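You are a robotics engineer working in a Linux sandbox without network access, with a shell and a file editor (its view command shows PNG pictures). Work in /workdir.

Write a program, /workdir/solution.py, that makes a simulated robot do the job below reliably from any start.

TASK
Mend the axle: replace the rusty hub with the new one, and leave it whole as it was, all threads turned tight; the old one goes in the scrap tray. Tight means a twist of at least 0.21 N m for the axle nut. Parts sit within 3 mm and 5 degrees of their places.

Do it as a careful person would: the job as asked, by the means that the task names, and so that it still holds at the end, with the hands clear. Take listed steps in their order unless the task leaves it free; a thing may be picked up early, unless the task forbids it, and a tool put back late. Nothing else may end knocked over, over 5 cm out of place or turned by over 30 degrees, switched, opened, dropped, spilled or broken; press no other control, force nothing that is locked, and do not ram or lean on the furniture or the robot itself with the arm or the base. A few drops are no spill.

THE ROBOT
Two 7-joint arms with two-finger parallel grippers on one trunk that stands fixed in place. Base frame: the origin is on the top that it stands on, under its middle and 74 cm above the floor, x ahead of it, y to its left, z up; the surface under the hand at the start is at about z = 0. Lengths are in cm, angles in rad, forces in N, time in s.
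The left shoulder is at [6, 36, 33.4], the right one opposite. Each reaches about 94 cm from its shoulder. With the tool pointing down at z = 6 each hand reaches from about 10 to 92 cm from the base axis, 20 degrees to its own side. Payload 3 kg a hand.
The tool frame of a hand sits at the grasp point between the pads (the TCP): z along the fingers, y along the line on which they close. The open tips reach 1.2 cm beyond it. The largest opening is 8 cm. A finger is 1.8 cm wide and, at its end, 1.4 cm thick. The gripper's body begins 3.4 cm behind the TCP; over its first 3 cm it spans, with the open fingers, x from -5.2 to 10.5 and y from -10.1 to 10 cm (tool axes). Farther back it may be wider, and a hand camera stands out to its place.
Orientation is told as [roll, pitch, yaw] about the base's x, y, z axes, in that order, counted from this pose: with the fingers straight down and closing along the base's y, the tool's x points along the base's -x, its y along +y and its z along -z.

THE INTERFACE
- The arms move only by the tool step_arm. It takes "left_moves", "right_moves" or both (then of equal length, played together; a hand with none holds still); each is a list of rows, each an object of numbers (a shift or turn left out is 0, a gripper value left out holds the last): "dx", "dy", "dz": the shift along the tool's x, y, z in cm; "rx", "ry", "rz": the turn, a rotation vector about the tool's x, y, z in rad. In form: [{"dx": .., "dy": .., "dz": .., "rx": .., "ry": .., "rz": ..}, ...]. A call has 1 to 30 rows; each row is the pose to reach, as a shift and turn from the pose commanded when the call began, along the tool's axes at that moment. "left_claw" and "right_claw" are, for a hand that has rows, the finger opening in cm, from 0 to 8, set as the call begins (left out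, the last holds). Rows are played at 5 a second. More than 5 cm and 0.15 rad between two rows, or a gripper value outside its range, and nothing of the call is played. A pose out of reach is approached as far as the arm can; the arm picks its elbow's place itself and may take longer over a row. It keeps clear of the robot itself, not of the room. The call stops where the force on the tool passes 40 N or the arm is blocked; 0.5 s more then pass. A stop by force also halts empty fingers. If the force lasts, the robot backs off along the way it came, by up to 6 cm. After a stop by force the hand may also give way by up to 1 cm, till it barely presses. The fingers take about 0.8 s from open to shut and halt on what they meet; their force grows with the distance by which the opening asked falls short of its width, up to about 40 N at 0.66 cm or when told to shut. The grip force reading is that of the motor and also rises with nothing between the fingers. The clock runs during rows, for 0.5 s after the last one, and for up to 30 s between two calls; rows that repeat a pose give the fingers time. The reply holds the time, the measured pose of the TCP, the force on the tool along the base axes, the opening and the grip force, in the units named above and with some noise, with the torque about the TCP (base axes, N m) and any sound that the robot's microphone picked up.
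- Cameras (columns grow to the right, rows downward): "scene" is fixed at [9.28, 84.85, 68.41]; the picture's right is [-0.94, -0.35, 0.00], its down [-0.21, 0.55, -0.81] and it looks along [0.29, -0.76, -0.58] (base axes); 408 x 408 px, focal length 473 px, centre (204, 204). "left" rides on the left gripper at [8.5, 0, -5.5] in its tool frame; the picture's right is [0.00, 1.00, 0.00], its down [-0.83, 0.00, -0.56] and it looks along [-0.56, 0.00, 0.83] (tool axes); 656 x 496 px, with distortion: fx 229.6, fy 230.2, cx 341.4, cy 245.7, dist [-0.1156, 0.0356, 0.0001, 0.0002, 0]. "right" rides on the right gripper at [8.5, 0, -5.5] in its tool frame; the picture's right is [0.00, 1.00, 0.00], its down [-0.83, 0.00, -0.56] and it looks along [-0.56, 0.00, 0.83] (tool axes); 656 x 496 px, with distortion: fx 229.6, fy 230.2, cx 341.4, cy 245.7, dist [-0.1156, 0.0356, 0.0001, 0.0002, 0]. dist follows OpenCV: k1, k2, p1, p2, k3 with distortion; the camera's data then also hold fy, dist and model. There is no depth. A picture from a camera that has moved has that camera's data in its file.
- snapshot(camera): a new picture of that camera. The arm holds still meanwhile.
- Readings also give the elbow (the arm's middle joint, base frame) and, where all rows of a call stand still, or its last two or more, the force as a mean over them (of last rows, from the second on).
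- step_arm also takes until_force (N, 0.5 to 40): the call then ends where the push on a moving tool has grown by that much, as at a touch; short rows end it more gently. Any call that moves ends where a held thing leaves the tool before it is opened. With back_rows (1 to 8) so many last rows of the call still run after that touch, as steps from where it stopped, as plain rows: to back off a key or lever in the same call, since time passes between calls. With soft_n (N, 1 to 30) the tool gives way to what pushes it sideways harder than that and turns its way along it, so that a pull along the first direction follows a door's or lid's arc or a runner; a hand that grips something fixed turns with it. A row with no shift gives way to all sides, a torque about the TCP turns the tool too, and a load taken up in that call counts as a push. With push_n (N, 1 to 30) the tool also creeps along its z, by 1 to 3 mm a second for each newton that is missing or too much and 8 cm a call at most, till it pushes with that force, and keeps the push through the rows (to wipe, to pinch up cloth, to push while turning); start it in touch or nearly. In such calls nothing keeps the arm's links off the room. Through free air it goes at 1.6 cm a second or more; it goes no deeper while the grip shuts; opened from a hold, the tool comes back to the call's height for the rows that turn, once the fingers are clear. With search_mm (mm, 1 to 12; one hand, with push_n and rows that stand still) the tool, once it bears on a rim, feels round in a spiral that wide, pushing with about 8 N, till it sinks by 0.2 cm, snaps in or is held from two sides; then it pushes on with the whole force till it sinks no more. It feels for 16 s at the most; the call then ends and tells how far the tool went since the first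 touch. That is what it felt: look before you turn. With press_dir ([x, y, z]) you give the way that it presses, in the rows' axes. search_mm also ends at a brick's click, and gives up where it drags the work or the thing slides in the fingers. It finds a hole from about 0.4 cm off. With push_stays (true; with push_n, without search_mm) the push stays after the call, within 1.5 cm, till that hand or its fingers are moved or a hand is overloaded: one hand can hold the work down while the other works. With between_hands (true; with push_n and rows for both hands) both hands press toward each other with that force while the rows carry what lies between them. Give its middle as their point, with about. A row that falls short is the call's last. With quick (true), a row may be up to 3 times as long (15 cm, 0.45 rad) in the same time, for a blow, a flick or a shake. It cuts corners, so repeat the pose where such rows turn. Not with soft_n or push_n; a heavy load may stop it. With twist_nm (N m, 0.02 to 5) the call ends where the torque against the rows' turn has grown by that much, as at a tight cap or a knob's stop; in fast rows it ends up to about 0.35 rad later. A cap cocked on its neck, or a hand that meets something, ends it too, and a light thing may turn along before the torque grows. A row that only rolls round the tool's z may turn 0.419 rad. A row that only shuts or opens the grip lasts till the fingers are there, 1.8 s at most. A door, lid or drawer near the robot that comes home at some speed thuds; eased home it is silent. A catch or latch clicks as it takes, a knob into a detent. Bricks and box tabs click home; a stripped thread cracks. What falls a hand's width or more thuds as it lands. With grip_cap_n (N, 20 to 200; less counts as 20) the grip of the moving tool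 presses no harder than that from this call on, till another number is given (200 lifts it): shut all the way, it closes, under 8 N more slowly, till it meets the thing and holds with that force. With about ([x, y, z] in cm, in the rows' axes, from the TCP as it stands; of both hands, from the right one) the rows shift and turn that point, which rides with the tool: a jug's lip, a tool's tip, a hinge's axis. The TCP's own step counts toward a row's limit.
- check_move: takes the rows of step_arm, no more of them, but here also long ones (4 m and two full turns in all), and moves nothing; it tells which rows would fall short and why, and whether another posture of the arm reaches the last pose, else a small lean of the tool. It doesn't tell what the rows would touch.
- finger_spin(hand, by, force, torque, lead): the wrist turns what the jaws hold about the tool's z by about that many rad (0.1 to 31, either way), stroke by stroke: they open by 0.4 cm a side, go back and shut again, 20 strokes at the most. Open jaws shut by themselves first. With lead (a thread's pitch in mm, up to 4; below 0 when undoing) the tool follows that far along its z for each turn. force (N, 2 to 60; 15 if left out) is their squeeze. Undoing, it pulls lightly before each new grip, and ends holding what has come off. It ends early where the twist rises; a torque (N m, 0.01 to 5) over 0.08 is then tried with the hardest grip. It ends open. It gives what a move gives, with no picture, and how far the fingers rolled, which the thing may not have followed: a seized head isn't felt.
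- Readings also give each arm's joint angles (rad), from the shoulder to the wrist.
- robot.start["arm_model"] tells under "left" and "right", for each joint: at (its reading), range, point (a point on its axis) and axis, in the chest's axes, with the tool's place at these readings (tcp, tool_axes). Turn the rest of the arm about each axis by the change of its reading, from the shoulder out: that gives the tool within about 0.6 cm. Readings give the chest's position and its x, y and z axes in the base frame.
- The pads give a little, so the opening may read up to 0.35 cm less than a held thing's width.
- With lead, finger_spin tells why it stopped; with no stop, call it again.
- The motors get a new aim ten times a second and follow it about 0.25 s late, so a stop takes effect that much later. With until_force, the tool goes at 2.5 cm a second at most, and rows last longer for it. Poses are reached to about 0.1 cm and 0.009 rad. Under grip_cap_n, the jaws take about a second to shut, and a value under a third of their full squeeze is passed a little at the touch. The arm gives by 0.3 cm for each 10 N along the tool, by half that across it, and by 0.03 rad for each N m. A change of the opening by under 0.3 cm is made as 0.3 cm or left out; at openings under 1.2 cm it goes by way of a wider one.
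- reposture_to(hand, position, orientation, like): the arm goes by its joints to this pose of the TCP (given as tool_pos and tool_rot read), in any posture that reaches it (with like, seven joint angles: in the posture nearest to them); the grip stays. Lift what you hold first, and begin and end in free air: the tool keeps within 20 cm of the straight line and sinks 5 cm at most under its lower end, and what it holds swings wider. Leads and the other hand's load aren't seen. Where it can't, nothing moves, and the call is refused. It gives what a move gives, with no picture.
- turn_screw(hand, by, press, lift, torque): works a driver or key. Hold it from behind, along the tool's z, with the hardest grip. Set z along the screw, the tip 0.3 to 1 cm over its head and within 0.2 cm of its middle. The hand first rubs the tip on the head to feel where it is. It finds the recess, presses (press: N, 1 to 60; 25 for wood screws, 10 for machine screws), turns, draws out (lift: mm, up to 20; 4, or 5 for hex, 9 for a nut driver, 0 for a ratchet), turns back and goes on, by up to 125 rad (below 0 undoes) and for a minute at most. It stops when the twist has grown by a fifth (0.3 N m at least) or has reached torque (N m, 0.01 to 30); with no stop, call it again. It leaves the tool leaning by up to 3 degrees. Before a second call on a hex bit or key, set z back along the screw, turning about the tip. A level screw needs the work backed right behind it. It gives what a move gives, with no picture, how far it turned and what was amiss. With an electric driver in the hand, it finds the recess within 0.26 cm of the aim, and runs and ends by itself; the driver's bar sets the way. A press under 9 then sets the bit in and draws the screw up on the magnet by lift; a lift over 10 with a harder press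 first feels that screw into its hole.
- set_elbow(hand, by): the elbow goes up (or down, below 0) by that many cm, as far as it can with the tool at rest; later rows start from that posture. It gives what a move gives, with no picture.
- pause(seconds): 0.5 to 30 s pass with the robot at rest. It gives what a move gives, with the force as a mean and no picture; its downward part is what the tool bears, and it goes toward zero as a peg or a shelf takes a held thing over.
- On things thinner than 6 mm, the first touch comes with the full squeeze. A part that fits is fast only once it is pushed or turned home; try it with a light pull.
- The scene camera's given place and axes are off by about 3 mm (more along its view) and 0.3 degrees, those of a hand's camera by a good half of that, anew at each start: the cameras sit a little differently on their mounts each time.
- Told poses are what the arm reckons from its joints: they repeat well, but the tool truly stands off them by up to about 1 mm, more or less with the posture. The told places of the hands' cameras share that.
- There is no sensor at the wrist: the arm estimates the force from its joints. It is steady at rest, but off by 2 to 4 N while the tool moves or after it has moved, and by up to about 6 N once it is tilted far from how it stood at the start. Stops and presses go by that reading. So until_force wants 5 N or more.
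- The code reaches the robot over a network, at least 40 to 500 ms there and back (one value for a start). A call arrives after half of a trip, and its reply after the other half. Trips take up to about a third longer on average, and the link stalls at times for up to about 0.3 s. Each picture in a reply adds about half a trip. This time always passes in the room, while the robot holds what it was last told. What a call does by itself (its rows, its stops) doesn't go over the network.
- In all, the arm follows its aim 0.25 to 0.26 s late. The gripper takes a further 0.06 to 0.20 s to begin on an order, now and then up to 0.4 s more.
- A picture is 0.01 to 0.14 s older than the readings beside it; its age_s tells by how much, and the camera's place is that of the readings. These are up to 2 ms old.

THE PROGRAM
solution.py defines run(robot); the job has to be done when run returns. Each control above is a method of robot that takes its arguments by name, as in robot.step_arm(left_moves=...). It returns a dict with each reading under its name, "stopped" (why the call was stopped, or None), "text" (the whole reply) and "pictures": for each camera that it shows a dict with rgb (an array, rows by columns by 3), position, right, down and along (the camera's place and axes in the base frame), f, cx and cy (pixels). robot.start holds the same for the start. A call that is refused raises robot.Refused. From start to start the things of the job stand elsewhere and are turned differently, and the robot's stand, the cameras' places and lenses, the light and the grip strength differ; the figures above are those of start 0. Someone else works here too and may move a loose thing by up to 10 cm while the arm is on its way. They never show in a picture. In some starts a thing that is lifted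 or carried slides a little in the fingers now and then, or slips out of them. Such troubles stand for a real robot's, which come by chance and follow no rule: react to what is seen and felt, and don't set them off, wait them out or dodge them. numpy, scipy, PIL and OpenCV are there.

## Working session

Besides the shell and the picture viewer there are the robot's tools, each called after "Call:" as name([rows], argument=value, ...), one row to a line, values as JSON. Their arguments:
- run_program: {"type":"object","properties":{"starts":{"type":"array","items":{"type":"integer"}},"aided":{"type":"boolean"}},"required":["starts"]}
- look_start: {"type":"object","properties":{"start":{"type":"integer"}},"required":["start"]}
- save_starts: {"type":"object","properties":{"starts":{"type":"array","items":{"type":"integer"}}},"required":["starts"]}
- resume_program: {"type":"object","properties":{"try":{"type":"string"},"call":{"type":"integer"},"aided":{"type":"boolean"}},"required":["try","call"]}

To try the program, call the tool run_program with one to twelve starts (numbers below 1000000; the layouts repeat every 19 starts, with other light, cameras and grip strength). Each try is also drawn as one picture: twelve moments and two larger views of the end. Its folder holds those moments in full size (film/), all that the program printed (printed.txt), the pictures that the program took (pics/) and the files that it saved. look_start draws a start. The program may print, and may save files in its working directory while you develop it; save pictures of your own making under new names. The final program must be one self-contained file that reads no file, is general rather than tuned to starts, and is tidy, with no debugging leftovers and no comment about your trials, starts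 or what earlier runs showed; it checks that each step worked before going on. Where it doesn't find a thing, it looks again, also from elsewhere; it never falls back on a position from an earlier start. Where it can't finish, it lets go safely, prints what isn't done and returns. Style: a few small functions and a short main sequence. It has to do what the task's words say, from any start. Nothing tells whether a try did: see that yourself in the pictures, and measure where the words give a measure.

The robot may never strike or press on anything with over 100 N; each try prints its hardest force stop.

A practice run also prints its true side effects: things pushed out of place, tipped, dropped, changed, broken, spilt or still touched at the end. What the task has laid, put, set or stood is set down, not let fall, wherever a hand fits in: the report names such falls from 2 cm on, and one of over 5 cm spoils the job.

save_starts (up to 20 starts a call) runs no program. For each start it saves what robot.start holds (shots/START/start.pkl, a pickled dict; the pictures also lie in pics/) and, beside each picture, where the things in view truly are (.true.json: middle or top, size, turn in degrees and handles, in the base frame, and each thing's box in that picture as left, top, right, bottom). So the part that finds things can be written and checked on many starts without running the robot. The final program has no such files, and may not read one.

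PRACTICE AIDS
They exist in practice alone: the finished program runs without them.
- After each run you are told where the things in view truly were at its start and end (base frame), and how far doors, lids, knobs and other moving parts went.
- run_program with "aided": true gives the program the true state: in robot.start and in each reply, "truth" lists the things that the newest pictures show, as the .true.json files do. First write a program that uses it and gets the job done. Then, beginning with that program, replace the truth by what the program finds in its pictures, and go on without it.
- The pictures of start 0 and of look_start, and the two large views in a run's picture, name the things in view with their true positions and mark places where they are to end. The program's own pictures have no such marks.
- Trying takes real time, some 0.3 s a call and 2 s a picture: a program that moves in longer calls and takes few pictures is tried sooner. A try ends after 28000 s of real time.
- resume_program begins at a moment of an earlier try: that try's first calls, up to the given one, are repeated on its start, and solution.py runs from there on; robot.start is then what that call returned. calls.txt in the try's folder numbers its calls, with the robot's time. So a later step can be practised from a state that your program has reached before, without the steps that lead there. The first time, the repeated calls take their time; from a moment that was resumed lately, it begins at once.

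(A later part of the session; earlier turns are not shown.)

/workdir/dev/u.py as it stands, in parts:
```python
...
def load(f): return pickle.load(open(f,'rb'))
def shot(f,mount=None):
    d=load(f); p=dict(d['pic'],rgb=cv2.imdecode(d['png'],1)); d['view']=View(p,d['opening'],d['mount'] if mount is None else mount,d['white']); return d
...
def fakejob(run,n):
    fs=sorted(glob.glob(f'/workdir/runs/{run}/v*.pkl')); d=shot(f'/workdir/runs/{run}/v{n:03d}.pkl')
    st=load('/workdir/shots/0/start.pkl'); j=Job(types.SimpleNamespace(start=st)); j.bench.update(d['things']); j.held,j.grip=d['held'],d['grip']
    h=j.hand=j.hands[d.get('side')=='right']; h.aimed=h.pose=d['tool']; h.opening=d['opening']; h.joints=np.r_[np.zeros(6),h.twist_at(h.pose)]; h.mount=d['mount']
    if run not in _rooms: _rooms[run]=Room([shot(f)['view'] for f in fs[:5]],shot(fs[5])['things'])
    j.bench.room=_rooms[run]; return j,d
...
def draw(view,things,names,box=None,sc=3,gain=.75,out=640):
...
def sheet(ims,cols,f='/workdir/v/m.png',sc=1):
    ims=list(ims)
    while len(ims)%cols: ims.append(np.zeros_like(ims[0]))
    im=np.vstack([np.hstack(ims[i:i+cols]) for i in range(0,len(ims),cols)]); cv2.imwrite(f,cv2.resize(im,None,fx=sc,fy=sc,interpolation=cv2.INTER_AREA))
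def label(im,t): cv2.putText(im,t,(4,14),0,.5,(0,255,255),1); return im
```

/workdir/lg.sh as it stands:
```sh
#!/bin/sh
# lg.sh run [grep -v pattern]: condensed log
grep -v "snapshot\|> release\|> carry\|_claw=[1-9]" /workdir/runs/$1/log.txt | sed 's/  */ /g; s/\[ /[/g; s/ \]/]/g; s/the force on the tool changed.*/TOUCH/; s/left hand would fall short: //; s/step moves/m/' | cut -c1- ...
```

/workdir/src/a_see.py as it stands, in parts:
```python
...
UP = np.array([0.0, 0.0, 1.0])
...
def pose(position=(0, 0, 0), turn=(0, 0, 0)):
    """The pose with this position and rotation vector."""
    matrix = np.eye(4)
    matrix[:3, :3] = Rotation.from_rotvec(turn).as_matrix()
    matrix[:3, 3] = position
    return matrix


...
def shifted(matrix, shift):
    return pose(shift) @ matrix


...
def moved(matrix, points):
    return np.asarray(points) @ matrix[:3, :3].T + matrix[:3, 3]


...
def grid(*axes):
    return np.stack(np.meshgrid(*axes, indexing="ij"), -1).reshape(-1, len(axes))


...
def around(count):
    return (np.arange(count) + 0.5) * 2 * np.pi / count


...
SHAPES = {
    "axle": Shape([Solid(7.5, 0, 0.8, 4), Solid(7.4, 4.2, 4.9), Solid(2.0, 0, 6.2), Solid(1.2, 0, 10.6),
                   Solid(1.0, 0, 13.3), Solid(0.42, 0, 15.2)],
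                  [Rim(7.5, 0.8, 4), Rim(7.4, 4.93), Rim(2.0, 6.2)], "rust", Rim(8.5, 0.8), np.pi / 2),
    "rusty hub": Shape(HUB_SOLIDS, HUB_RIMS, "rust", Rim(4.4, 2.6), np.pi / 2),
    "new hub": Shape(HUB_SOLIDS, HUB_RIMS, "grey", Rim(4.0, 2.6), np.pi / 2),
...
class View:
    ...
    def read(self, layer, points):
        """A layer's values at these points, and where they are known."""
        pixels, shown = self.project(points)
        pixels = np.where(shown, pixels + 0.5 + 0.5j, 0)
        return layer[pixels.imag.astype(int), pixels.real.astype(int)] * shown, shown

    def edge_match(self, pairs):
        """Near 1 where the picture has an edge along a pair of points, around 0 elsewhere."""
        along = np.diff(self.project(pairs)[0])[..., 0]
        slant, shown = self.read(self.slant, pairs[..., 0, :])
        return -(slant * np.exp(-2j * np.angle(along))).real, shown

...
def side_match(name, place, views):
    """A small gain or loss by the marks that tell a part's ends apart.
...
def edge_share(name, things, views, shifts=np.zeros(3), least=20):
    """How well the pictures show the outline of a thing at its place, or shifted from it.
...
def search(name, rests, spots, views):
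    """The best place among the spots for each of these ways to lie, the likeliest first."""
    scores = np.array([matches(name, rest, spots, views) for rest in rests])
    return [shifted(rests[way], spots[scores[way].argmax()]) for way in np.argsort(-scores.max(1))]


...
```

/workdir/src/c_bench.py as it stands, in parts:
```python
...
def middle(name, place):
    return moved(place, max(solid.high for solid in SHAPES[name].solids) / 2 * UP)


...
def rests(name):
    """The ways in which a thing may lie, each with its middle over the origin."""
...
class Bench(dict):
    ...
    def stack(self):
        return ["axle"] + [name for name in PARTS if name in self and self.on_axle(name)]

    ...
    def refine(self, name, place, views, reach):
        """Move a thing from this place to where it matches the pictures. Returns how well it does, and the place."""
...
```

```bash
cd /workdir && ./lg.sh 038_start20 170 | awk '/DROP rusty/{p=1} p' | grep -v "^ *[0-9]* [0-9.]* *m=.*0. -*0. .*op 7.9\|> check\|> recover" | cut -c1-165 | head -130
```

```text
194 525.6 PRACTICE DROP rusty hub at [29.24 3.68 20.23]
196 530.7 m=24 [28.7 1.59 18.98] [0. 0.65 -1.27] F [-2. 2. 2.] op 0.0 q [0.3 0.3 0.8 2.2 -0.3 1.4 -0.] practice: it left the tool
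196 530.7 SETBACK it slipped out of the fingers
198 533.1 m=3 [28.69 1.49 22.99] [0. 0.65 -1.26] F [-2. 2. 2.] op 1.6 
198 533.1 > find rusty hub 
201 536.2 m=4 [30.12 -0.57 25.99] [-0. 0.6 -0.99] F [-3. 2. 2.] op 7.98 
211 548.8 refines [25. -5. 0.] 0.34/180 0.20/0 0.19/0 0.19/0 0.19/0 0.69/171 0.31/10 0.32/0 0.69/172 0.30/19 0.38/164 => 0.70 [24.19 -6.3 2.82] 3
211 548.8 < find rusty hub None at [24.19 -6.3 2.82] yaw -122 tilt 172 ERR [-0.01 -0.1 -0.18] true tilt 171 yaw 39.0 cpu 51
211 548.8 > scrap rusty hub 
212 567.5 m=24 [45.91 20.87 28.14] [0. -0.01 -1.72] F [-1. 2. -2.] op 7.98 q [-0.1 -0.3 0.4 2.5 0.2 0.9 -1.5] 
216 582.5 stepR moves=24 [20.15 -13.22 21.93] [0. 0.6 1.02] F [0. 1. 1.] op 8.0 q [0.5 -0.3 0.5 2.7 0.1 1.4 -0.1] 
218 582.5 measure tray True m=0.70 at [18.32 -16.29 1.75] yaw 61 tilt 0 ERR [0.62 1.11 -0.05] true tilt 0 yaw -119.0
218 582.5 > take rusty hub at [24.19 -6.3 2.82] yaw -122 tilt 172 ERR [-0.01 -0.1 -0.18] true tilt 171 yaw 39.0
219 588.9 stepR moves=24 [31.79 -60.01 48.11] [0. -0. -0.7] F [0. 1. -2.] op 8.0 q [-0.4 -0.7 -0.3 2.3 -0.2 1.5 0.1] 
221 594.7 m=24 [41.78 12.84 21.65] [-0.12 0.44 -0.24] F [-1. 2. 1.] op 7.98 q [-0.3 0. 0.8 2.3 0.2 1.2 0.2] 
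222 597.7 m=12 [24.29 -6.06 8.94] [-0.17 0.63 -0.66] F [-1. 2. 0.] op 7.98 
223 599.1 set_ by=20 [24.3 -6.01 8.96] [-0.17 0.63 -0.67] F [-2. 2. 0.] op 7.98 q [0.5 0.5 0.5 2.2 0.2 1.1 0.3] 
224 599.1 measure rusty hub True m=0.61 at [24.19 -6.29 2.82] yaw -140 tilt 171 ERR [-0.01 -0.09 -0.18] true tilt 171 yaw 39.0
225 601.2 m=4 [24.35 -5.99 8.96] [-0.17 0.59 -0.97] F [-2. 3. 1.] op 7.98 
226 604.0 m=10 force=8 [24.4 -6.01 5.06] [-0.17 0.59 -0.97] F [-2. 2. 3.] op 7.98 TOUCH
227 604.0 measure rusty hub True m=0.61 at [24.21 -6.32 2.97] yaw -141 tilt 171 ERR [0.01 -0.12 -0.03] true tilt 171 yaw 39.0
228 605.6 m=2 [24.39 -6. 5.09] [-0.17 0.56 -0.99] F [-2. 1. 2.] op 7.98 
229 607.4 m=1 _claw=0 [24.39 -6. 5.08] [-0.17 0.57 -0.99] F [-2. 1. 2.] op 5.99 
229 607.4 SETBACK the fingers did not get hold of it
231 609.7 m=3 [24.31 -5.93 9.08] [-0.17 0.57 -0.99] F [-1. 2. 1.] op 7.6 
232 609.7 measure rusty hub True m=0.62 at [24.19 -6.3 2.84] yaw -142 tilt 171 ERR [-0.01 -0.1 -0.16] true tilt 171 yaw 39.0
232 609.7 > scrap rusty hub 
233 616.1 m=24 [44.17 41.08 35.53] [-0.06 0.18 0.15] F [-1. 1. -3.] op 7.6 q [-0.1 -0.4 -0. 2.4 0. 1.3 -0.] 
234 619.1 m=12 [32.02 59.93 47.99] [0. 0. 0.7] F [-2. 1. -0.] op 7.6 
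236 624.9 stepR moves=24 [19.62 -14.09 22.1] [-0. 0.6 1.01] F [0. -0. 1.] op 8.0 q [0.5 -0.4 0.5 2.7 0.1 1.4 -0.1] 
238 624.9 measure tray True m=0.90 at [17.6 -17.26 1.74] yaw 63 tilt 0 ERR [-0.1 0.14 -0.06] true tilt 0 yaw -119.0
238 624.9 > take rusty hub at [24.19 -6.3 2.84] yaw -142 tilt 171 ERR [-0.01 -0.1 -0.16] true tilt 171 yaw 39.0
239 631.3 stepR moves=24 [31.81 -60.01 48.09] [0. -0. -0.7] F [0. -1. -1.] op 8.0 q [-0.4 -0.7 -0.3 2.3 -0.2 1.5 0.1] 
242 638.2 m=24 [41.35 11.7 20.35] [-0.11 0.42 -0.5] F [-1. 1. -0.] op 7.99 q [0.2 0.1 0.3 2.3 0.1 1.2 0.] 
243 641.1 m=11 [24.49 -6.04 8.93] [-0.17 0.59 -1.] F [-1. 2. 0.] op 7.99 
244 641.1 measure rusty hub True m=0.62 at [24.2 -6.31 2.85] yaw -172 tilt 171 ERR [0. -0.11 -0.15] true tilt 171 yaw 39.0
245 643.6 m=6 [24.55 -6.04 8.94] [-0.11 0.53 -1.49] F [-2. 1. -0.] op 7.99 
246 644.7 m=2 [24.43 -6.06 8.99] [-0.11 0.53 -1.49] F [-3. 2. 0.] op 7.99 
247 647.4 m=10 force=8 [24.49 -6.01 5.07] [-0.11 0.53 -1.48] F [-2. 2. 6.] op 7.98 
248 647.4 measure rusty hub True m=0.59 at [24.19 -6.33 2.95] yaw 151 tilt 170 ERR [-0.01 -0.13 -0.05] true tilt 171 yaw 39.0
249 650.0 m=7 [24.3 -6.04 5.11] [0.01 0.48 -2.08] F [-3. 1. 4.] op 8.0 
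250 651.8 m=1 _claw=0 [24.29 -5.96 5.07] [0. 0.48 -2.08] F [-5. 4. 3.] op 5.98 
250 651.8 SETBACK the fingers did not get hold of it
252 654.1 m=3 [24.39 -6.02 9.05] [0.01 0.47 -2.08] F [-3. -1. 1.] op 7.58 
253 656.8 m=10 [24.19 -5.94 43.] [0.02 0.48 -2.07] F [-3. 0. 1.] op 7.58 
254 661.3 m=18 [59.85 24. 43.1] [-0. -0.01 0.] F [-3. 2. -1.] op 7.58 q [0.1 -0. 0.1 1.9 0. 1.3 0.2] 
255 662.2 repo [60. 24.03 43.] [0. -0. 0.] F [-2. 3. -2.] op 7.58 q [0.1 -0. 0.1 1.9 0. 1.3 0.2] 
255 662.2 > find rusty hub 
258 668.2 m=20 [25.35 -8.18 26.15] [-0. 0.6 -1.16] F [-0. 2. 3.] op 7.98 q [0.6 0.3 0.6 1.9 -0.1 1.6 0.1] 
268 680.4 refines [24. -6. 0.] 0.55/180 0.33/0 0.33/0 0.33/0 0.34/0 0.69/171 0.34/10 0.41/9 0.50/167 0.30/26 0.34/156 => 0.73 [24.14 -6.26 2.81] 3
268 680.4 < find rusty hub None at [24.14 -6.26 2.81] yaw 33 tilt 171 ERR [0.04 -0.06 -0.19] true tilt 171 yaw 33.0 cpu 70
268 680.4 > scrap rusty hub 
271 709.5 m=17 [31.95 60.03 48.01] [-0. -0.01 0.7] F [-2. 1. -2.] op 7.98 q [-0.7 -0.6 -0. 2.3 -0. 1.5 -0.] 
273 715.3 stepR moves=24 [18.87 -15.06 22.04] [0. 0.6 1.02] F [-1. -0. 1.] op 8.0 q [0.5 -0.4 0.5 2.7 0.1 1.4 -0.2] 
275 715.3 measure tray True m=0.95 at [17.63 -17.48 1.75] yaw 61 tilt 0 ERR [-0.07 -0.08 -0.05] true tilt 0 yaw -119.0
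275 715.3 > take rusty hub at [24.14 -6.26 2.81] yaw 33 tilt 171 ERR [0.04 -0.06 -0.19] true tilt 171 yaw 33.0
276 721.6 stepR moves=24 [31.93 -60.02 48.01] [0. 0.01 -0.7] F [0. 2. -0.] op 8.0 q [-0.4 -0.7 -0.3 2.3 -0.2 1.5 0.1] 
277 721.6 check: NO row 5, 6 (row 5: the arm would meet the robot's body; short by 6.1 cm and 1.85 rad; another posture of
278 721.6 check: NO row 5, 6 (row 5: the arm would meet the robot's body; short by 6.2 cm and 1.868 rad; another posture o
280 727.8 m=24 [42.28 14. 21.55] [-0.09 -0.09 -0.43] F [-1. 1. -1.] op 7.98 q [0. -0.3 0.5 2.7 0.4 0.6 -0.2] 
282 730.9 measure rusty hub True m=0.69 at [24.12 -6.27 2.84] yaw -9 tilt 171 ERR [0.02 -0.07 -0.16] true tilt 171 yaw 33.0
283 733.7 m=8 [24.31 -6.01 8.98] [-0.05 -0.14 -1.73] F [-1. -0. -0.] op 7.98 
284 736.4 m=10 force=8 [24.27 -5.95 5.01] [-0.05 -0.14 -1.73] F [-2. 1. -0.] op 7.98 
285 736.4 measure rusty hub True m=0.50 at [24.17 -6.29 2.88] yaw -43 tilt 171 ERR [0.07 -0.09 -0.12] true tilt 171 yaw 33.0
286 739.0 m=7 [24.29 -6. 5.04] [0.04 -0.14 -2.32] F [-1. 3. -1.] op 7.98 
287 740.6 m=1 _claw=0 [24.27 -5.98 5.03] [0.04 -0.14 -2.32] F [-2. 3. -1.] op 5.81 
288 742.4 m=2 [24.25 -6.05 6.53] [0.04 -0.14 -2.32] F [-1. 0. -13.] op 5.81 
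288 742.4 > set_down rusty hub 
290 742.4 PRACTICE DROP rusty hub at [22.1 -10.73 10.07]
292 747.7 m=12 [20.76 -13.05 10.15] [0.01 -0.05 -1.75] F [-0. 1. -1.] op 0.0 practice: it left the tool
292 747.7 SETBACK it slipped out of the fingers
294 750.0 m=3 [20.71 -12.97 14.07] [0.01 -0.05 -1.75] F [-2. 1. -2.] op 1.6 
295 752.5 m=9 [20.68 -12.95 43.06] [0.01 -0.05 -1.75] F [-2. -0. 0.] op 1.6 
296 756.9 m=15 [60.05 23.72 43.16] [0. -0.01 -0.01] F [-2. 2. -2.] op 1.6 q [-0.1 -0. 0.4 1.8 0. 1.3 0.2] 
297 759.0 repo [60.01 24. 43.06] [0. -0.01 -0.01] F [-1. 1. -1.] op 1.6 q [-0.1 -0. 0.4 1.9 0. 1.3 0.2] 
297 759.0 > find rusty hub 
301 770.9 stepR moves=23 [22.21 -10.88 25.97] [-0. 0.6 1.] F [2. -1. 0.] op 8.0 q [0.5 -0.3 0.5 2.5 0.1 1.5 -0.1] 
304 778.1 stepR moves=17 [15.29 -9.98 24.74] [0. 0. -0.77] F [1. -1. 0.] op 8.0 q [0.5 -1.1 0.8 3. 0.8 1.2 1.4] 
305 779.8 set_R by=20 [15.3 -9.98 24.71] [0. 0. -0.77] F [-0. 1. -1.] op 8.0 q [1.1 -0.8 0.2 3. 0.2 1. 1.9] 
308 784.4 stepR moves=17 [22.62 -11.8 24.93] [0. 0.01 1.14] F [-3. -0. 0.] op 8.0 q [1.3 -0.8 -0.4 2.9 -0.3 1. 0.1] 
311 790.0 stepR moves=22 [28.35 -12.39 24.83] [0. 0. -2.74] F [-1. 0. -0.] op 8.0 q [1.7 -0.9 -0.9 2.8 -0.8 1.1 -2.1] 
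312 791.6 set_R by=20 [28.33 -12.37 24.84] [0. 0. -2.75] F [-0. -1. 0.] op 8.0 q [1.1 -0.6 -0.3 2.9 -0.3 0.9 -2.5] 
313 791.6 refines [21. -15.5 0.] 0.71/180 0.40/0 0.39/0 0.40/0 0.39/0 0.72/180 0.39/0 0.40/7 0.61/180 0.40/0 0.61/180 => 0.72 [21.14 -15.72 2.95] 3
313 791.6 < find rusty hub None at [21.14 -15.72 2.95] yaw -40 tilt 180 ERR [-0.06 -0.02 -0.25] true tilt 177 yaw 52.0 cpu 93
313 791.6 > scrap rusty hub 
315 815.8 stepR moves=23 [19.03 -15.44 22.04] [0. 0.6 1.02] F [1. 1. 2.] op 8.0 q [0.6 -0.4 0.4 2.7 0.1 1.4 -0.1] 
317 815.8 measure tray True m=0.95 at [17.92 -17.65 1.76] yaw 61 tilt 0 ERR [-0.08 -0.05 -0.04] true tilt 0 yaw -119.0
317 815.8 > take rusty hub at [21.14 -15.72 2.95] yaw -40 tilt 180 ERR [-0.06 -0.02 -0.25] true tilt 177 yaw 52.0
319 818.7 stepR moves=6 [21.14 -15.75 8.77] [0. 0.65 0.89] F [1. -2. -0.] op 8.0 
320 818.7 measure rusty hub True m=0.56 at [21.18 -15.73 2.85] yaw -66 tilt 180 ERR [-0.02 -0.03 -0.35] true tilt 177 yaw 52.0
321 821.1 stepR moves=5 [21.25 -15.76 8.65] [-0. 0.65 0.41] F [0. 0. -0.] op 8.0 
322 823.8 stepR moves=10 force=8 [21.24 -15.72 5.33] [0. 0.65 0.42] F [1. -1. 3.] op 8.0 TOUCH
322 823.8 SETBACK the fingers met something
323 825.1 stepR moves=3 [21.19 -15.7 8.78] [-0. 0.65 0.42] F [1. 2. -1.] op 8.0 
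324 825.1 measure rusty hub True m=0.55 at [21.21 -15.78 2.93] yaw -64 tilt 180 ERR [0.01 0.02 -0.17] true tilt 177 yaw 52.0
324 825.1 > scrap rusty hub 
326 828.6 stepR moves=10 [19.25 -15.51 21.99] [0. 0.6 1.] F [1. -2. -1.] op 8.0 
328 828.6 measure tray True m=0.95 at [17.92 -17.64 1.73] yaw 61 tilt 0 ERR [-0.08 -0.04 -0.07] true tilt 0 yaw -119.0
328 828.6 > take rusty hub at [21.21 -15.78 2.93] yaw -64 tilt 180 ERR [0.01 0.02 -0.17] true tilt 177 yaw 52.0
330 832.2 stepR moves=10 [21.19 -15.76 8.73] [-0.01 0.65 0.45] F [-0. 0. 1.] op 8.0 
331 832.2 measure rusty hub True m=0.52 at [21.22 -15.83 2.96] yaw -51 tilt 180 ERR [0.02 -0.03 -0.14] true tilt 177 yaw 52.0
332 834.1 stepR moves=3 [21.22 -15.87 8.75] [-0. 0.65 0.68] F [-1. 0. 0.] op 8.0 
333 837.0 stepR moves=10 force=8 [21.24 -15.85 5.28] [-0. 0.65 0.68] F [-0. 0. 1.] op 8.0 TOUCH
334 837.0 measure rusty hub True m=0.54 at [21.17 -15.69 2.87] yaw -63 tilt 180 ERR [-0.03 0.01 -0.33] true tilt 176 yaw 51.0
335 838.8 stepR moves=3 [21.22 -15.7 5.11] [0. 0.65 0.46] F [-0. -1. 6.] op 7.99 
336 840.6 stepR moves=1 _claw=0 [21.24 -15.7 5.12] [0. 0.65 0.46] F [0. 2. 6.] op 5.87 
336 840.6 SETBACK the fingers did not get hold of it
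338 843.0 stepR moves=3 [21.17 -15.69 8.55] [0. 0.65 0.46] F [0. 2. 0.] op 7.46 
339 845.6 stepR moves=10 [21.17 -15.77 42.96] [0. 0.65 0.47] F [-1. 0. -1.] op 7.46 
340 849.7 stepR moves=13 [59.95 -23.92 42.99] [0.01 0. 0.01] F [0. -2. 0.] op 7.46 q [0.2 -0. 0.1 1.9 0. 1.3 0.2] 
341 851.5 repoR [60.04 -24. 42.98] [0.01 0. -0.] F [1. 1. 2.] op 7.46 q [0.2 -0. 0.1 1.9 0. 1.3 0.2] 
341 851.5 > find rusty hub 
344 857.1 stepR moves=18 [22.57 -13.92 25.96] [0. 0.6 0.94] F [2. 0. 0.] op 7.97 q [0.4 -0.4 0.5 2.6 0.1 1.5 -0.1] 
347 864.3 stepR moves=17 [15.48 -10.33 25.12] [0. -0.01 -0.78] F [2. -1. 1.] op 7.97 q [0.5 -1.1 0.8 2.9 0.8 1.2 1.4] 
348 866.1 set_R by=20 [15.45 -10.34 25.15] [0. -0.01 -0.78] F [2. 1. -1.] op 7.97 q [1.1 -0.8 0.1 3. 0.1 1. 1.9] 
351 870.7 stepR moves=17 [22.83 -12.37 25.16] [0.01 0. 1.12] F [0. 0. 0.] op 7.97 q [1.3 -0.8 -0.4 2.9 -0.4 1. 0.1] 
352 872.1 set_R by=20 [22.84 -12.37 25.16] [0.01 0. 1.12] F [1. -1. -0.] op 7.97 q [1. -0.8 -0.1 3. -0.1 0.9 -0.1] 
355 877.7 stepR moves=22 [28.52 -13. 25.2] [0. -0. -2.76] F [0. -1. -1.] op 7.97 q [1.4 -0.8 -0.7 2.8 -0.5 1. -2.3] 
356 879.1 set_R by=20 [28.51 -13. 25.19] [0. -0. -2.76] F [-1. 1. -0.] op 7.97 q [1.1 -0.6 -0.3 2.9 -0.3 0.9 -2.5] 
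357 879.1 refines [21.12 -15.98 0.38] 0.71/180 0.43/0 0.44/0 0.44/0 0.44/0 0.72/180 0.39/0 0.39/9 0.60/170 0.39/10 0.59/170 => 0.72 [21.18 -15.76 2.8] 3
357 879.1 < find rusty hub None at [21.18 -15.76 2.8] yaw 32 tilt 180 ERR [-0.02 0.04 -0.2] true tilt 180 yaw 45.0 cpu 117
357 879.1 > scrap rusty hub 
359 903.1 stepR moves=23 [19.26 -15.58 21.9] [-0. 0.6 1.] F [2. 0. 2.] op 7.97 q [0.6 -0.4 0.4 2.7 0.1 1.4 -0.1] 
361 903.1 measure tray True m=0.95 at [17.88 -17.58 1.74] yaw 61 tilt 0 ERR [-0.12 -0.08 -0.06] true tilt 0 yaw -119.0
361 903.1 > take rusty hub at [21.18 -15.76 2.8] yaw 32 tilt 180 ERR [-0.02 0.04 -0.2] true tilt 180 yaw 45.0
363 907.0 stepR moves=11 [21.26 -15.81 8.53] [-0. 0.65 2.13] F [2. -2. 1.] op 7.97 
364 907.0 measure rusty hub True m=0.62 at [21.17 -15.76 2.85] yaw 63 tilt 180 ERR [-0.03 0.04 -0.15] true tilt 180 yaw 45.0
365 909.8 stepR moves=6 [21.19 -15.78 8.62] [-0. 0.65 2.67] F [1. -3. -0.] op 7.97 
366 912.5 stepR moves=10 force=8 [21.23 -15.81 5.12] [0. 0.65 2.67] F [1. -2. -0.] op 7.97 the force on the tool passed its limit at 69 N (the readings
367 912.5 measure rusty hub True m=0.62 at [21.12 -15.77 2.96] yaw 71 tilt 180 ERR [-0.08 0.03 -0.04] true tilt 180 yaw 45.0
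```

```bash
cd /workdir && grep "refines\|PRACTICE\|find cap\|measure cap" runs/038_start15/log.txt | sed 's/  */ /g' | cut -c1-210; grep "^366" runs/038_start20/log.txt | cut -c1-300; grep -n "^ *366" runs/038_start20/calls.txt | cut -c1-400; cat dev/groups.py dev/bench.py
```

```text
 16 23.7 refines 0.74/0 0.41/0 0.87/0
 31 63.5 measure cap True m=0.71 at [34.96 3.96 13.51] yaw 0 tilt 0 ERR [-0.04 -0.04 -0.19] true tilt 0 yaw -90.0
 34 69.5 measure cap True m=0.73 at [35.01 3.96 13.58] yaw 0 tilt 0 ERR [ 0.01 -0.04 -0.12] true tilt 0 yaw -90.0
 39 77.3 PRACTICE DROP cap at [34.48 2.01 20.39]
 43 87.2 > find cap 
 74 148.2 refines [ 7.5 -18.5 0. ] 0.63/180 0.62/0 0.26/90 0.25/90 0.25/90 0.62/180 0.63/12 0.57/13 => 0.98 [ 7.66 -18.25 2.47] 3
 74 148.2 < find cap None at [ 7.66 -18.25 2.47] yaw -0 tilt 180 ERR [-0.14 0.05 0.27] true tilt 180 yaw 30.0 cpu 19
 79 158.5 measure cap True m=0.74 at [ 7.67 -18.16 2.45] yaw -0 tilt 180 ERR [-0.13 0.14 0.25] true tilt 180 yaw 30.0
 82 164.4 measure cap True m=0.81 at [ 7.68 -18.18 2.47] yaw -0 tilt 180 ERR [-0.12 0.12 0.27] true tilt 180 yaw 30.0
 94 186.9 measure cap True m=0.63 at [ 21.14 -13.09 2.23] yaw -148 tilt 90 ERR [ 0.04 -0.19 -0.17] true tilt 90 yaw -150.0
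101 203.4 measure cap True m=0.32 at [ 20.68 -13.23 1.99] yaw -148 tilt 90 ERR [-0.42 -0.33 -0.41] true tilt 90 yaw -150.0
104 209.6 measure cap True m=0.39 at [ 21.01 -13.04 2.05] yaw -149 tilt 90 ERR [-0.09 -0.14 -0.35] true tilt 90 yaw -150.0
109 215.6 PRACTICE DROP cap at [ 22.62 -12.53 3.75]
116 234.0 > find cap 
130 261.5 refines [ 23.5 -13. 0. ] 0.37/90 0.37/90 0.40/0 0.39/180 0.36/90 0.38/90 0.40/13 0.43/18 => 0.74 [ 23.72 -12.77 2.18] 3
130 261.5 < find cap None at [ 23.72 -12.77 2.18] yaw 0 tilt 0 ERR [-0.08 0.23 -0.22] true tilt 90 yaw -153.0 cpu 27
171 552.4 PRACTICE DROP spacer at [26.35 0.41 13.32]
189 587.1 refines [21. 1. 0.] 0.77/0 0.20/90 0.23/90 0.21/90 0.22/90 0.77/0 0.75/0 0.75/0 => 0.97 [21. 0.44 0.41] 3
228 661.8 PRACTICE DROP new hub at [31.46 21.97 15.06]
246 699.5 refines [32.5 23.5 0. ] 0.78/180 0.76/0 0.76/0 0.76/0 0.76/0 0.77/180 0.76/0 0.76/0 0.78/180 0.53/23 0.57/160 => 1.20 [32.34 23.33 2.56] 3
272 771.3 PRACTICE DROP spacer at [21.04 0.39 2.83]
290 804.9 refines [21. 0.5 0. ] 0.78/0 0.22/90 0.23/90 0.20/90 0.28/90 0.78/0 0.79/0 0.76/0 => 0.99 [20.94 0.13 0.43] 3
339 897.3 refines [40.5 35.5 0. ] 0.54/90 0.52/90 0.39/90 0.36/90 0.41/90 0.54/90 0.36/35 0.39/35 => 0.85 [40.94 35.41 1.5 ] 3
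369 957.5 refines [39.5 51.5 0. ] 0.89/0 0.89/0 0.89/0 0.89/0 0.89/0 0.89/0 0.89/0 0.89/0 => 1.10 [39.57 51.69 0.62] 3
393 1169.2 measure cap True m=0.29 at [ 22.92 -11.27 2.16] yaw 0 tilt 0 ERR [-0.88 1.73 -0.24] true tilt 90 yaw -153.0
396 1175.2 measure cap False m=0.15 at [ 22.92 -11.27 2.16] yaw 0 tilt 0 ERR [-0.88 1.73 -0.24] true tilt 90 yaw -153.0
399 1179.3 measure cap True m=0.30 at [ 22.82 -11.01 2.12] yaw 0 tilt 0 ERR [-0.98 1.99 -0.28] true tilt 90 yaw -153.0
403 1184.3 measure cap False m=0.22 at [ 22.82 -11.01 2.12] yaw 0 tilt 0 ERR [-0.98 1.99 -0.28] true tilt 90 yaw -153.0
408 1198.4 > find cap 
422 1230.8 refines [ 23. -13.5 0. ] 0.35/90 0.40/0 0.34/90 0.38/180 0.34/90 0.36/90 0.41/14 0.41/19 => 0.75 [ 23.64 -12.83 2.22] 3
422 1230.8 < find cap None at [ 23.64 -12.83 2.22] yaw 0 tilt 0 ERR [-0.16 0.17 -0.18] true tilt 90 yaw -153.0 cpu 85
430 1260.7 measure cap False m=0.27 at [ 23.64 -12.83 2.22] yaw 0 tilt 0 ERR [-0.16 0.17 -0.18] true tilt 90 yaw -153.0
435 1272.8 > find cap 
449 1304.9 refines [ 23.5 -13. 0. ] 0.35/90 0.36/90 0.41/0 0.38/180 0.36/90 0.37/90 0.41/17 0.38/15 => 0.75 [ 23.79 -12.71 2.16] 3
449 1304.9 < find cap None at [ 23.79 -12.71 2.16] yaw 0 tilt 0 ERR [-0.01 0.29 -0.24] true tilt 90 yaw -153.0 cpu 90
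457 1334.6 measure cap False m=0.27 at [ 23.79 -12.71 2.16] yaw 0 tilt 0 ERR [-0.01 0.29 -0.24] true tilt 90 yaw -153.0
462 1347.7 > find cap 
477 1382.0 refines [ 23.5 -13. 0. ] 0.34/90 0.42/0 0.33/90 0.39/180 0.35/90 0.37/90 0.40/16 0.41/0 => 0.76 [ 23.66 -12.81 2.21] 3
477 1382.0 < find cap None at [ 23.66 -12.81 2.21] yaw 0 tilt 0 ERR [-0.14 0.19 -0.19] true tilt 90 yaw -153.0 cpu 95
488 1413.8 measure cap True m=0.37 at [ 22.71 -13.44 2.2 ] yaw 0 tilt 0 ERR [-1.09 -0.44 -0.2 ] true tilt 90 yaw -153.0
491 1419.9 measure cap True m=0.30 at [ 23.37 -13.04 2.21] yaw 0 tilt 0 ERR [-0.43 -0.04 -0.19] true tilt 90 yaw -153.0
496 1427.5 measure cap True m=0.61 at [ 23.82 -13.29 2.1 ] yaw 0 tilt 0 ERR [-0.08 0.01 -0.1 ] true tilt 180 yaw -116.0
502 1440.6 measure cap True m=0.57 at [ 23.83 -13.2 2.06] yaw 0 tilt 0 ERR [-0.07 0.1 -0.14] true tilt 180 yaw -116.0
505 1446.3 measure cap True m=0.47 at [ 23.74 -13.31 2.15] yaw 0 tilt 0 ERR [-0.16 -0.01 -0.05] true tilt 180 yaw -116.0
517 1481.0 PRACTICE DROP cap at [31.44 -4.96 12.45]
521 1491.7 > find cap 
534 1515.0 refines [40.5 -7. 0. ] 0.38/90 0.36/0 0.41/90 0.35/180 0.33/90 0.43/90 0.36/0 0.34/18 => 0.62 [40.33 -6.89 2.12] 3
534 1515.0 < find cap None at [40.33 -6.89 2.12] yaw 0 tilt 0 ERR [ 0.53 0.21 -0.18] true tilt 90 yaw -152.0 cpu 102
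538 1524.8 measure cap False m=0.18 at [40.33 -6.89 2.12] yaw 0 tilt 0 ERR [ 0.53 0.21 -0.18] true tilt 90 yaw -152.0
544 1542.7 > find cap 
557 1566.4 refines [40. -7. 0.] 0.38/90 0.35/0 0.38/90 0.34/180 0.33/90 0.42/90 0.36/17 0.31/37 => 0.61 [40.3 -6.86 2.15] 3
557 1566.4 < find cap None at [40.3 -6.86 2.15] yaw 0 tilt 0 ERR [ 0.5 0.24 -0.15] true tilt 90 yaw -152.0 cpu 107
562 1579.9 measure cap True m=0.36 at [39.81 -6.77 2.14] yaw 0 tilt 0 ERR [ 0.01 0.33 -0.16] true tilt 90 yaw -152.0
565 1585.9 measure cap True m=0.30 at [40.03 -7.32 2.14] yaw 0 tilt 0 ERR [ 0.23 -0.22 -0.16] true tilt 90 yaw -152.0
576 1606.0 measure cap True m=0.29 at [ 21.66 -13.18 2.1 ] yaw 11 tilt 0 ERR [-0.24 0.12 -0.3 ] true tilt 90 yaw -123.0
580 1612.1 measure cap False m=0.25 at [ 21.66 -13.18 2.1 ] yaw 11 tilt 0 ERR [-0.24 0.12 -0.3 ] true tilt 90 yaw -123.0
366  912.5     stepR moves=10 force=8 [ 21.23 -15.81   5.12] [0.   0.65 2.67] F [ 1. -2. -0.] op 7.97 the force on the tool passed its limit at 69 N (the readings
366:366 912.5 s step_arm
exec(open('/workdir/dev/u.py').read())
import collections
G=[]
for run in sorted(glob.glob('/workdir/runs/03[2-9]_*')+glob.glob('/workdir/runs/04*')):
    gs=collections.defaultdict(list)
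    for f in sorted(glob.glob(run+'/v*.pkl')):
        d=load(f)
        if 'look_round' in d['stack'] and d.get('group') and d.get('who'):
            gs[d['group'][0]].append((int(f[-7:-4]),d['who'],d['group'][1],truth(d,d['who']),d['things']))
    for k,g in gs.items():
        name=g[0][1]; t=next((x[3] for x in g if x[3]),None)
        if len(g)<2 or name in g[0][4] or name=='tray': continue
        near=g[0][2]-middle(name,pose()); dist=np.hypot(*(near[:2]-t['centre'][:2])) if t else 99
        G.append(dict(run=run.split('/')[-1],ns=[x[0] for x in g],name=name,near=near,t=t,dist=dist))
pickle.dump(G,open('/workdir/dev/groups.pkl','wb'))
c=collections.Counter((g['name'],'true' if g['dist']<3.5 else 'false' if g['dist']>8 else 'mid',g['t'] and g['dist']<3.5 and 30*round(g['t']['tilt']/30)) for g in G)
for k in sorted(c,key=str): print(k,c[k])
import os; os.environ['OMP_NUM_THREADS']=os.environ['OPENBLAS_NUM_THREADS']='1'
exec(open('/workdir/dev/u.py').read())
cv2.setNumThreads(1)
from multiprocessing import Pool
G=[g for g in load('/workdir/dev/groups.pkl') if g['name'].replace(' ','') in sys.argv[1].split(',')]
sel=eval('lambda g,tilt,dist:'+(sys.argv[2] if len(sys.argv)>2 else 'True'))
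G=[g for g in G if sel(g,g['t']['tilt'] if g['t'] else -1,g['dist'])]
import collections; cnt=collections.Counter(); K=int(os.environ.get('K',2)); G2=[]
for g in sorted(G,key=lambda g:g['dist']):
    key=(g['run'],g['name'],tuple(np.round(g['t']['centre'])) if g['dist']<5 else 0); cnt[key]+=1
    if cnt[key]<=K: G2.append(g)
G=G2
def one(g):
    j,d=fakejob(g['run'],g['ns'][0]); views=[shot(f"/workdir/runs/{g['run']}/v{n:03d}.pkl")['view'] for n in g['ns']]
    if os.environ.get('TRAY'):
        for n in g['ns']:
            t=truth(load(f"/workdir/runs/{g['run']}/v{n:03d}.pkl"),'tray')
            if t: j.bench['tray']=pose((*t['centre'][:2],0),np.radians(t['yaw'])*UP)
    t0=time.time(); m,p=j.bench.recognise(g['name'],g['near'],views); t=g['t']; e=99; dt=0
    if p is not None and t:
        e=np.linalg.norm(middle(g['name'],p)-t['centre']); dt=np.degrees(tilt_of(p))-t['tilt']
        if g['name']=='spacer': dt=min(abs(dt),abs(180-np.degrees(tilt_of(p))-t['tilt']))
    return m,e,dt,time.time()-t0,p
with Pool(os.cpu_count()) as P: R=P.map(one,G,chunksize=2)
pickle.dump((G,R),open('/workdir/dev/last.pkl','wb'))
import collections; C=collections.defaultdict(list)
for g,(m,e,dt,tt,p) in zip(G,R):
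    kind='false' if e>2.5 and g['dist']>5 else 'true %d'%(45*round(g['t']['tilt']/45)); bad=kind!='false' and (e>0.45 or abs(dt)>8)
    C[g['name'],kind].append((round(m,2),f"{m:.2f}"+(f"!{g['run'][1:3]}.{g['run'][9:]}.{g['ns'][0]}(e{e:.1f},t{dt:.0f})" if bad else '')))
for k in sorted(C):
    v=[x[1] for x in sorted(C[k])]
    if k[1]=='false': print(k,len(v),*v[-12:])
    else: print(k,len(v),*[x for i,x in enumerate(v) if i<8 or '!' in x or i==len(v)//2 or i==len(v)-1])
print('time',np.mean([r[3] for r in R]).round(1),np.max([r[3] for r in R]).round(1))
```

```bash
cd /workdir && python3 dev/groups.py && cat > dev/t48.py <<'EOF'
exec(open('/workdir/dev/u.py').read())
G=[g for g in load('/workdir/dev/groups.pkl') if g['run']=='038_start15' and g['name']=='cap' and g['dist']<3 and g['t']['tilt']==90]
ims=[]
for g in (G[0],G[-1]):
    j,d=fakejob(g['run'],g['ns'][0]); views=[shot(f"/workdir/runs/{g['run']}/v{n:03d}.pkl")['view'] for n in g['ns']]
    print(g['t'])
    likely=search('cap',[r for r in rests('cap') if abs(r[2,2])<0.1],g['near']+grid(np.arange(-2,2,.25),np.arange(-2,2,.25),[0]),views)
    m,p=j.bench.refine('cap',likely[0],views,.25); print(m,middle('cap',p),p[:3,2],side_match('cap',p,views))
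    ims+=[draw(v,{'cap':p},['cap'],sc=3,out=430) for v in views]
sheet(ims,3)
EOF
python3 dev/t48.py
```

```text
('cap', 'false', np.False_) 16
('cap', 'mid', np.False_) 1
('cap', 'true', 0) 52
('cap', 'true', 180) 59
('cap', 'true', 30) 2
('cap', 'true', 90) 48
('new hub', 'true', 0) 26
('nut', 'false', None) 72
('nut', 'false', np.False_) 92
('nut', 'mid', np.False_) 3
('nut', 'true', 0) 78
('nut', 'true', 180) 34
('nut', 'true', 90) 25
('rusty hub', 'false', np.False_) 4
('rusty hub', 'mid', np.False_) 23
('rusty hub', 'true', 0) 24
('rusty hub', 'true', 180) 24
('spacer', 'false', None) 18
('spacer', 'false', np.False_) 23
('spacer', 'mid', np.False_) 12
('spacer', 'true', 0) 29
('spacer', 'true', 180) 8
('spacer', 'true', 30) 3
{'name': 'dust cap', 'centre': [23.8, -13.0, 2.4], 'size': [4.7, 4.7, 4.4], 'yaw': -153.0, 'tilt': 90, 'foot_top_z': [-1.0, 5.7]}
0.36743098499108784 [ 23.49 -12.87   2.25] [-0.4   0.91  0.  ] -0.13333333333333333
{'name': 'dust cap', 'centre': [39.8, -7.1, 2.3], 'size': [4.7, 4.7, 4.4], 'yaw': -152.0, 'tilt': 90, 'foot_top_z': [-0.9, 5.6]}
0.3843386766963824 [39.73 -7.18  2.11] [ 0.4  -0.92  0.  ] -0.03333333333333333
```

View /workdir/v/m.png

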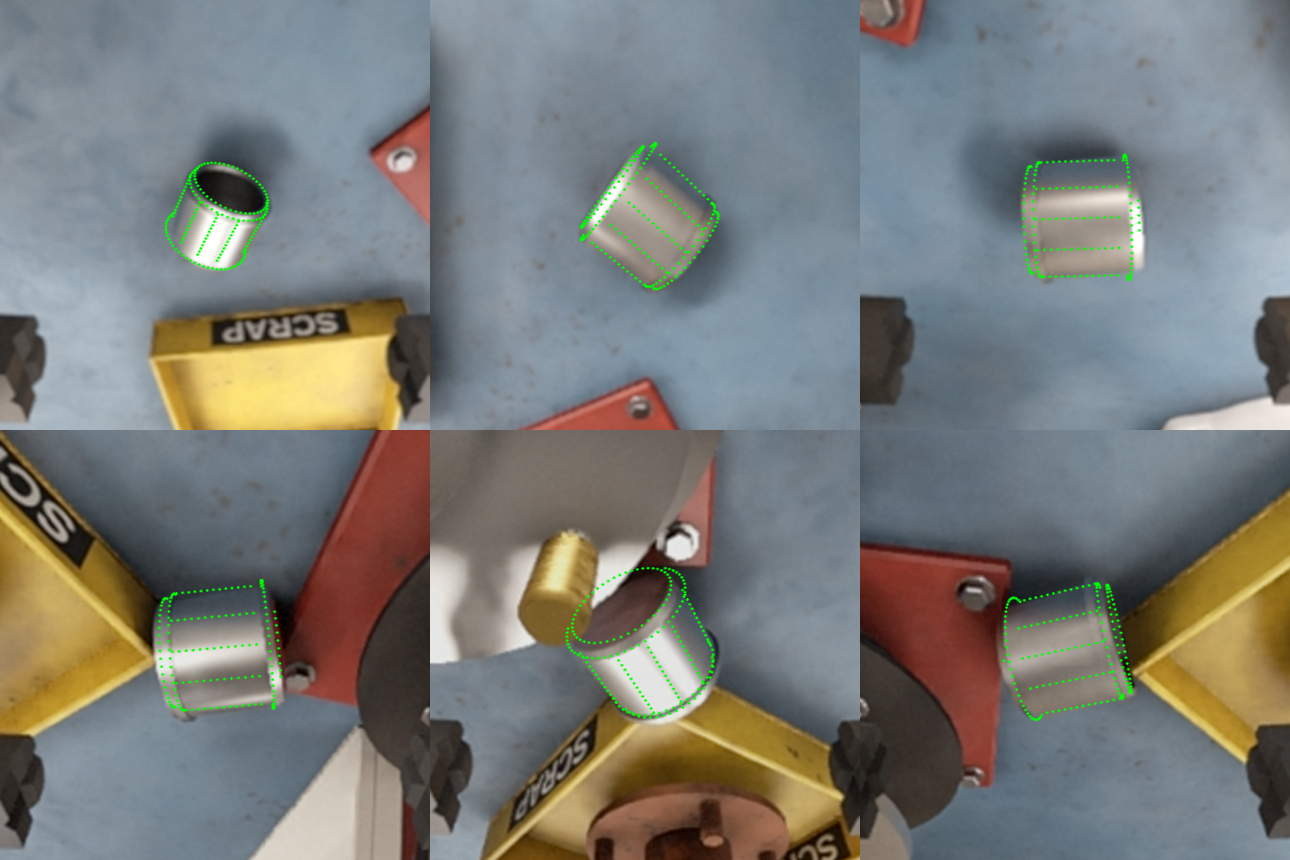

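```bash
cd /workdir && cat > dev/t49.py <<'EOF'
import os; os.environ['OMP_NUM_THREADS']=os.environ['OPENBLAS_NUM_THREADS']='1'
exec(open('/workdir/dev/u.py').read())
cv2.setNumThreads(1)
from multiprocessing import Pool
import collections
G=[g for g in load('/workdir/dev/groups.pkl') if g['name']=='cap' and g['dist']<3 and g['t']['tilt'] in (0,90,180,89,91,88,92)]
seen=set(); G2=[]
for g in G:
    k=(g['run'],tuple(np.round(g['t']['centre'])),g['t']['tilt'])
    if k not in seen: seen.add(k); G2.append(g)
def one(g):
    j,d=fakejob(g['run'],g['ns'][0]); views=[shot(f"/workdir/runs/{g['run']}/v{n:03d}.pkl")['view'] for n in g['ns']]
    c=np.array(g['t']['centre']); t=g['t']['tilt']
    if 45<t<135:
        cands=[]
        for yaw in np.arange(0,6.28,0.04):
            p=pose(turn=yaw*UP)@pose(turn=(0,np.pi/2,0)); p=shifted(p,c-moved(p,2.2*UP))
            cands.append((edge_share('cap',j.bench|{'cap':p},views),side_match('cap',p,views),yaw,p))
        e,s,yaw,p=max(cands,key=lambda x:x[0]+x[1])
    else:
        p=pose(turn=(0,np.radians(t),0)); p=shifted(p,c-moved(p,2.2*UP)); e=edge_share('cap',j.bench|{'cap':p},views); s=side_match('cap',p,views)
    return p,e,s
with Pool(2) as P: R=P.map(one,G2)
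pickle.dump((G2,R),open('/workdir/dev/caps.pkl','wb'))
for cls in (0,90,180):
    print(cls,' '.join(f'{r[1]:.2f}{r[2]:+.2f}' for g,r in zip(G2,R) if abs(g['t']['tilt']-cls)<10))
EOF
time python3 dev/t49.py && cat > dev/t50.py <<'EOF'
exec(open('/workdir/dev/u.py').read())
G,R=load('/workdir/dev/caps.pkl')
rs,zs=np.arange(1.5,2.81,0.05),np.arange(-0.3,4.81,0.05); ims=[]
for cls in (0,90,180):
    tot,cnt=np.zeros((2,len(rs),len(zs)))
    for g,(p,e,s) in zip(G,R):
        if abs(g['t']['tilt']-cls)>10: continue
        for n in g['ns']:
            v=shot(f"/workdir/runs/{g['run']}/v{n:03d}.pkl")['view']; a=around(36)
            pairs=np.stack([np.stack([rs[:,None,None]*np.cos(a+d)+0*zs[None,:,None],rs[:,None,None]*np.sin(a+d)+0*zs[None,:,None],zs[None,:,None]+0*rs[:,None,None]+0*a],-1) for d in (0,.01)],-2)
            m,sh=v.edge_match(moved(p,pairs)); eye=moved(np.linalg.inv(p),v.eye)
            facing=(np.cos(a)*eye[0]+np.sin(a)*eye[1])>2.35
            vis=facing[None,None,:]|((zs<0.2)&(eye[2]<0))[None,:,None]|((zs>3.9)&(eye[2]>4.4))[None,:,None]
            sh=sh&vis; tot+=(m*sh).sum(-1); cnt+=sh.sum(-1)
    h=tot/np.maximum(cnt,1); im=cv2.applyColorMap(np.uint8(np.clip(h/0.9,0,1)*255)[::-1],cv2.COLORMAP_TURBO); im=cv2.resize(im,None,fx=11,fy=11,interpolation=0)
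    P=lambda r,z:(int((z+0.3)/0.05*11+5),int((2.8-r)/0.05*11+5))
    for z in np.arange(0,4.6,.5): cv2.putText(im,f'{z}',P(1.52,z),0,.4,(255,255,255))
    for r in (1.75,2,2.25,2.5,2.75): cv2.putText(im,f'{r}',P(r,2),0,.4,(255,255,255))
    for rim in SHAPES['cap'].rims: cv2.circle(im,P(rim.radius,rim.z),5,(255,255,255),2)
    ims.append(label(im,str(cls)))
    pk=(h==ndimage.maximum_filter(h,5))&(h>0.3); print(cls,[(round(rs[i],2),round(zs[k],2),round(h[i,k],2)) for i,k in zip(*np.nonzero(pk))])
sheet(ims,1)
EOF
python3 dev/t50.py | sed 's/np.float64//g'
```

```text
0 0.62+0.14 0.69+0.11 0.69+0.11 0.60+0.11 0.61+0.11 0.64+0.11 0.69+0.10 0.66+0.08 0.72+0.11 0.69+0.11 0.67+0.08 0.64+0.14 0.65+0.11 0.66+0.11 0.67+0.11 0.64+0.11 0.60+0.01 0.68+0.11 0.68+0.11 0.62+0.11 0.61+0.11 0.66+0.11 0.69+0.11 0.71+0.11 0.70+0.10 0.70+0.11 0.69+0.11 0.62+0.02 0.64+0.14 0.65+0.12 0.62+0.01 0.62+0.07 0.63-0.01 0.63+0.01 0.68+0.08 0.69+0.14 0.68+0.13 0.60+0.08 0.69+0.14 0.65+0.13 0.65+0.14 0.69+0.10 0.67+0.06 0.64+0.13 0.64+0.08 0.70+0.14 0.70+0.14
90 0.39+0.13 0.39+0.14 0.50+0.13 0.56+0.14 0.58+0.14 0.53+0.14 0.31+0.13 0.47+0.14 0.44+0.13 0.44+0.13 0.53+0.13 0.45+0.13 0.39+0.13 0.39+0.14 0.34+0.03 0.38+0.13 0.45+0.14 0.39+0.13 0.47+0.14 0.48+0.14 0.44+0.13 0.37+0.13 0.35+0.13 0.38+0.13 0.43+0.14 0.41+0.12 0.33+0.13 0.48+0.14
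180 0.64+0.14 0.59+0.14 0.60+0.14 0.62+0.14 0.66+0.14 0.64+0.14 0.66+0.14 0.68+0.14 0.62+0.14 0.64+0.14 0.62+0.14 0.63+0.14 0.61+0.14 0.66+0.14 0.64+0.14 0.63+0.14 0.64+0.14 0.67+0.14 0.64+0.14 0.64+0.14 0.66+0.14 0.59+0.14 0.56+0.14 0.58+0.14 0.67+0.14 0.66+0.14 0.61+0.14 0.59+0.14 0.57+0.14 0.63+0.14 0.67+0.14 0.65+0.14 0.64+0.14 0.62+0.14 0.64+0.14 0.64+0.14 0.62+0.12 0.60+0.13 0.58+0.14 0.58+0.14 0.55+0.08 0.65+0.14 0.58+0.14 0.61+0.14 0.62+0.14 0.61+0.14 0.60+0.14 0.60+0.14 0.69+0.14 0.59+0.14 0.58+0.11
0 [((2.15), (3.9), (0.73)), ((2.2), (4.2), (0.74)), ((2.6), (0.6), (0.71))]
90 [((2.1), (-0.05), (0.61)), ((2.1), (4.3), (0.48))]
180 [((2.1), (0.1), (0.91)), ((2.3), (4.8), (0.39)), ((2.55), (0.2), (0.82))]
real	0m39.795s
user	1m7.811s
sys	0m1.809s
```

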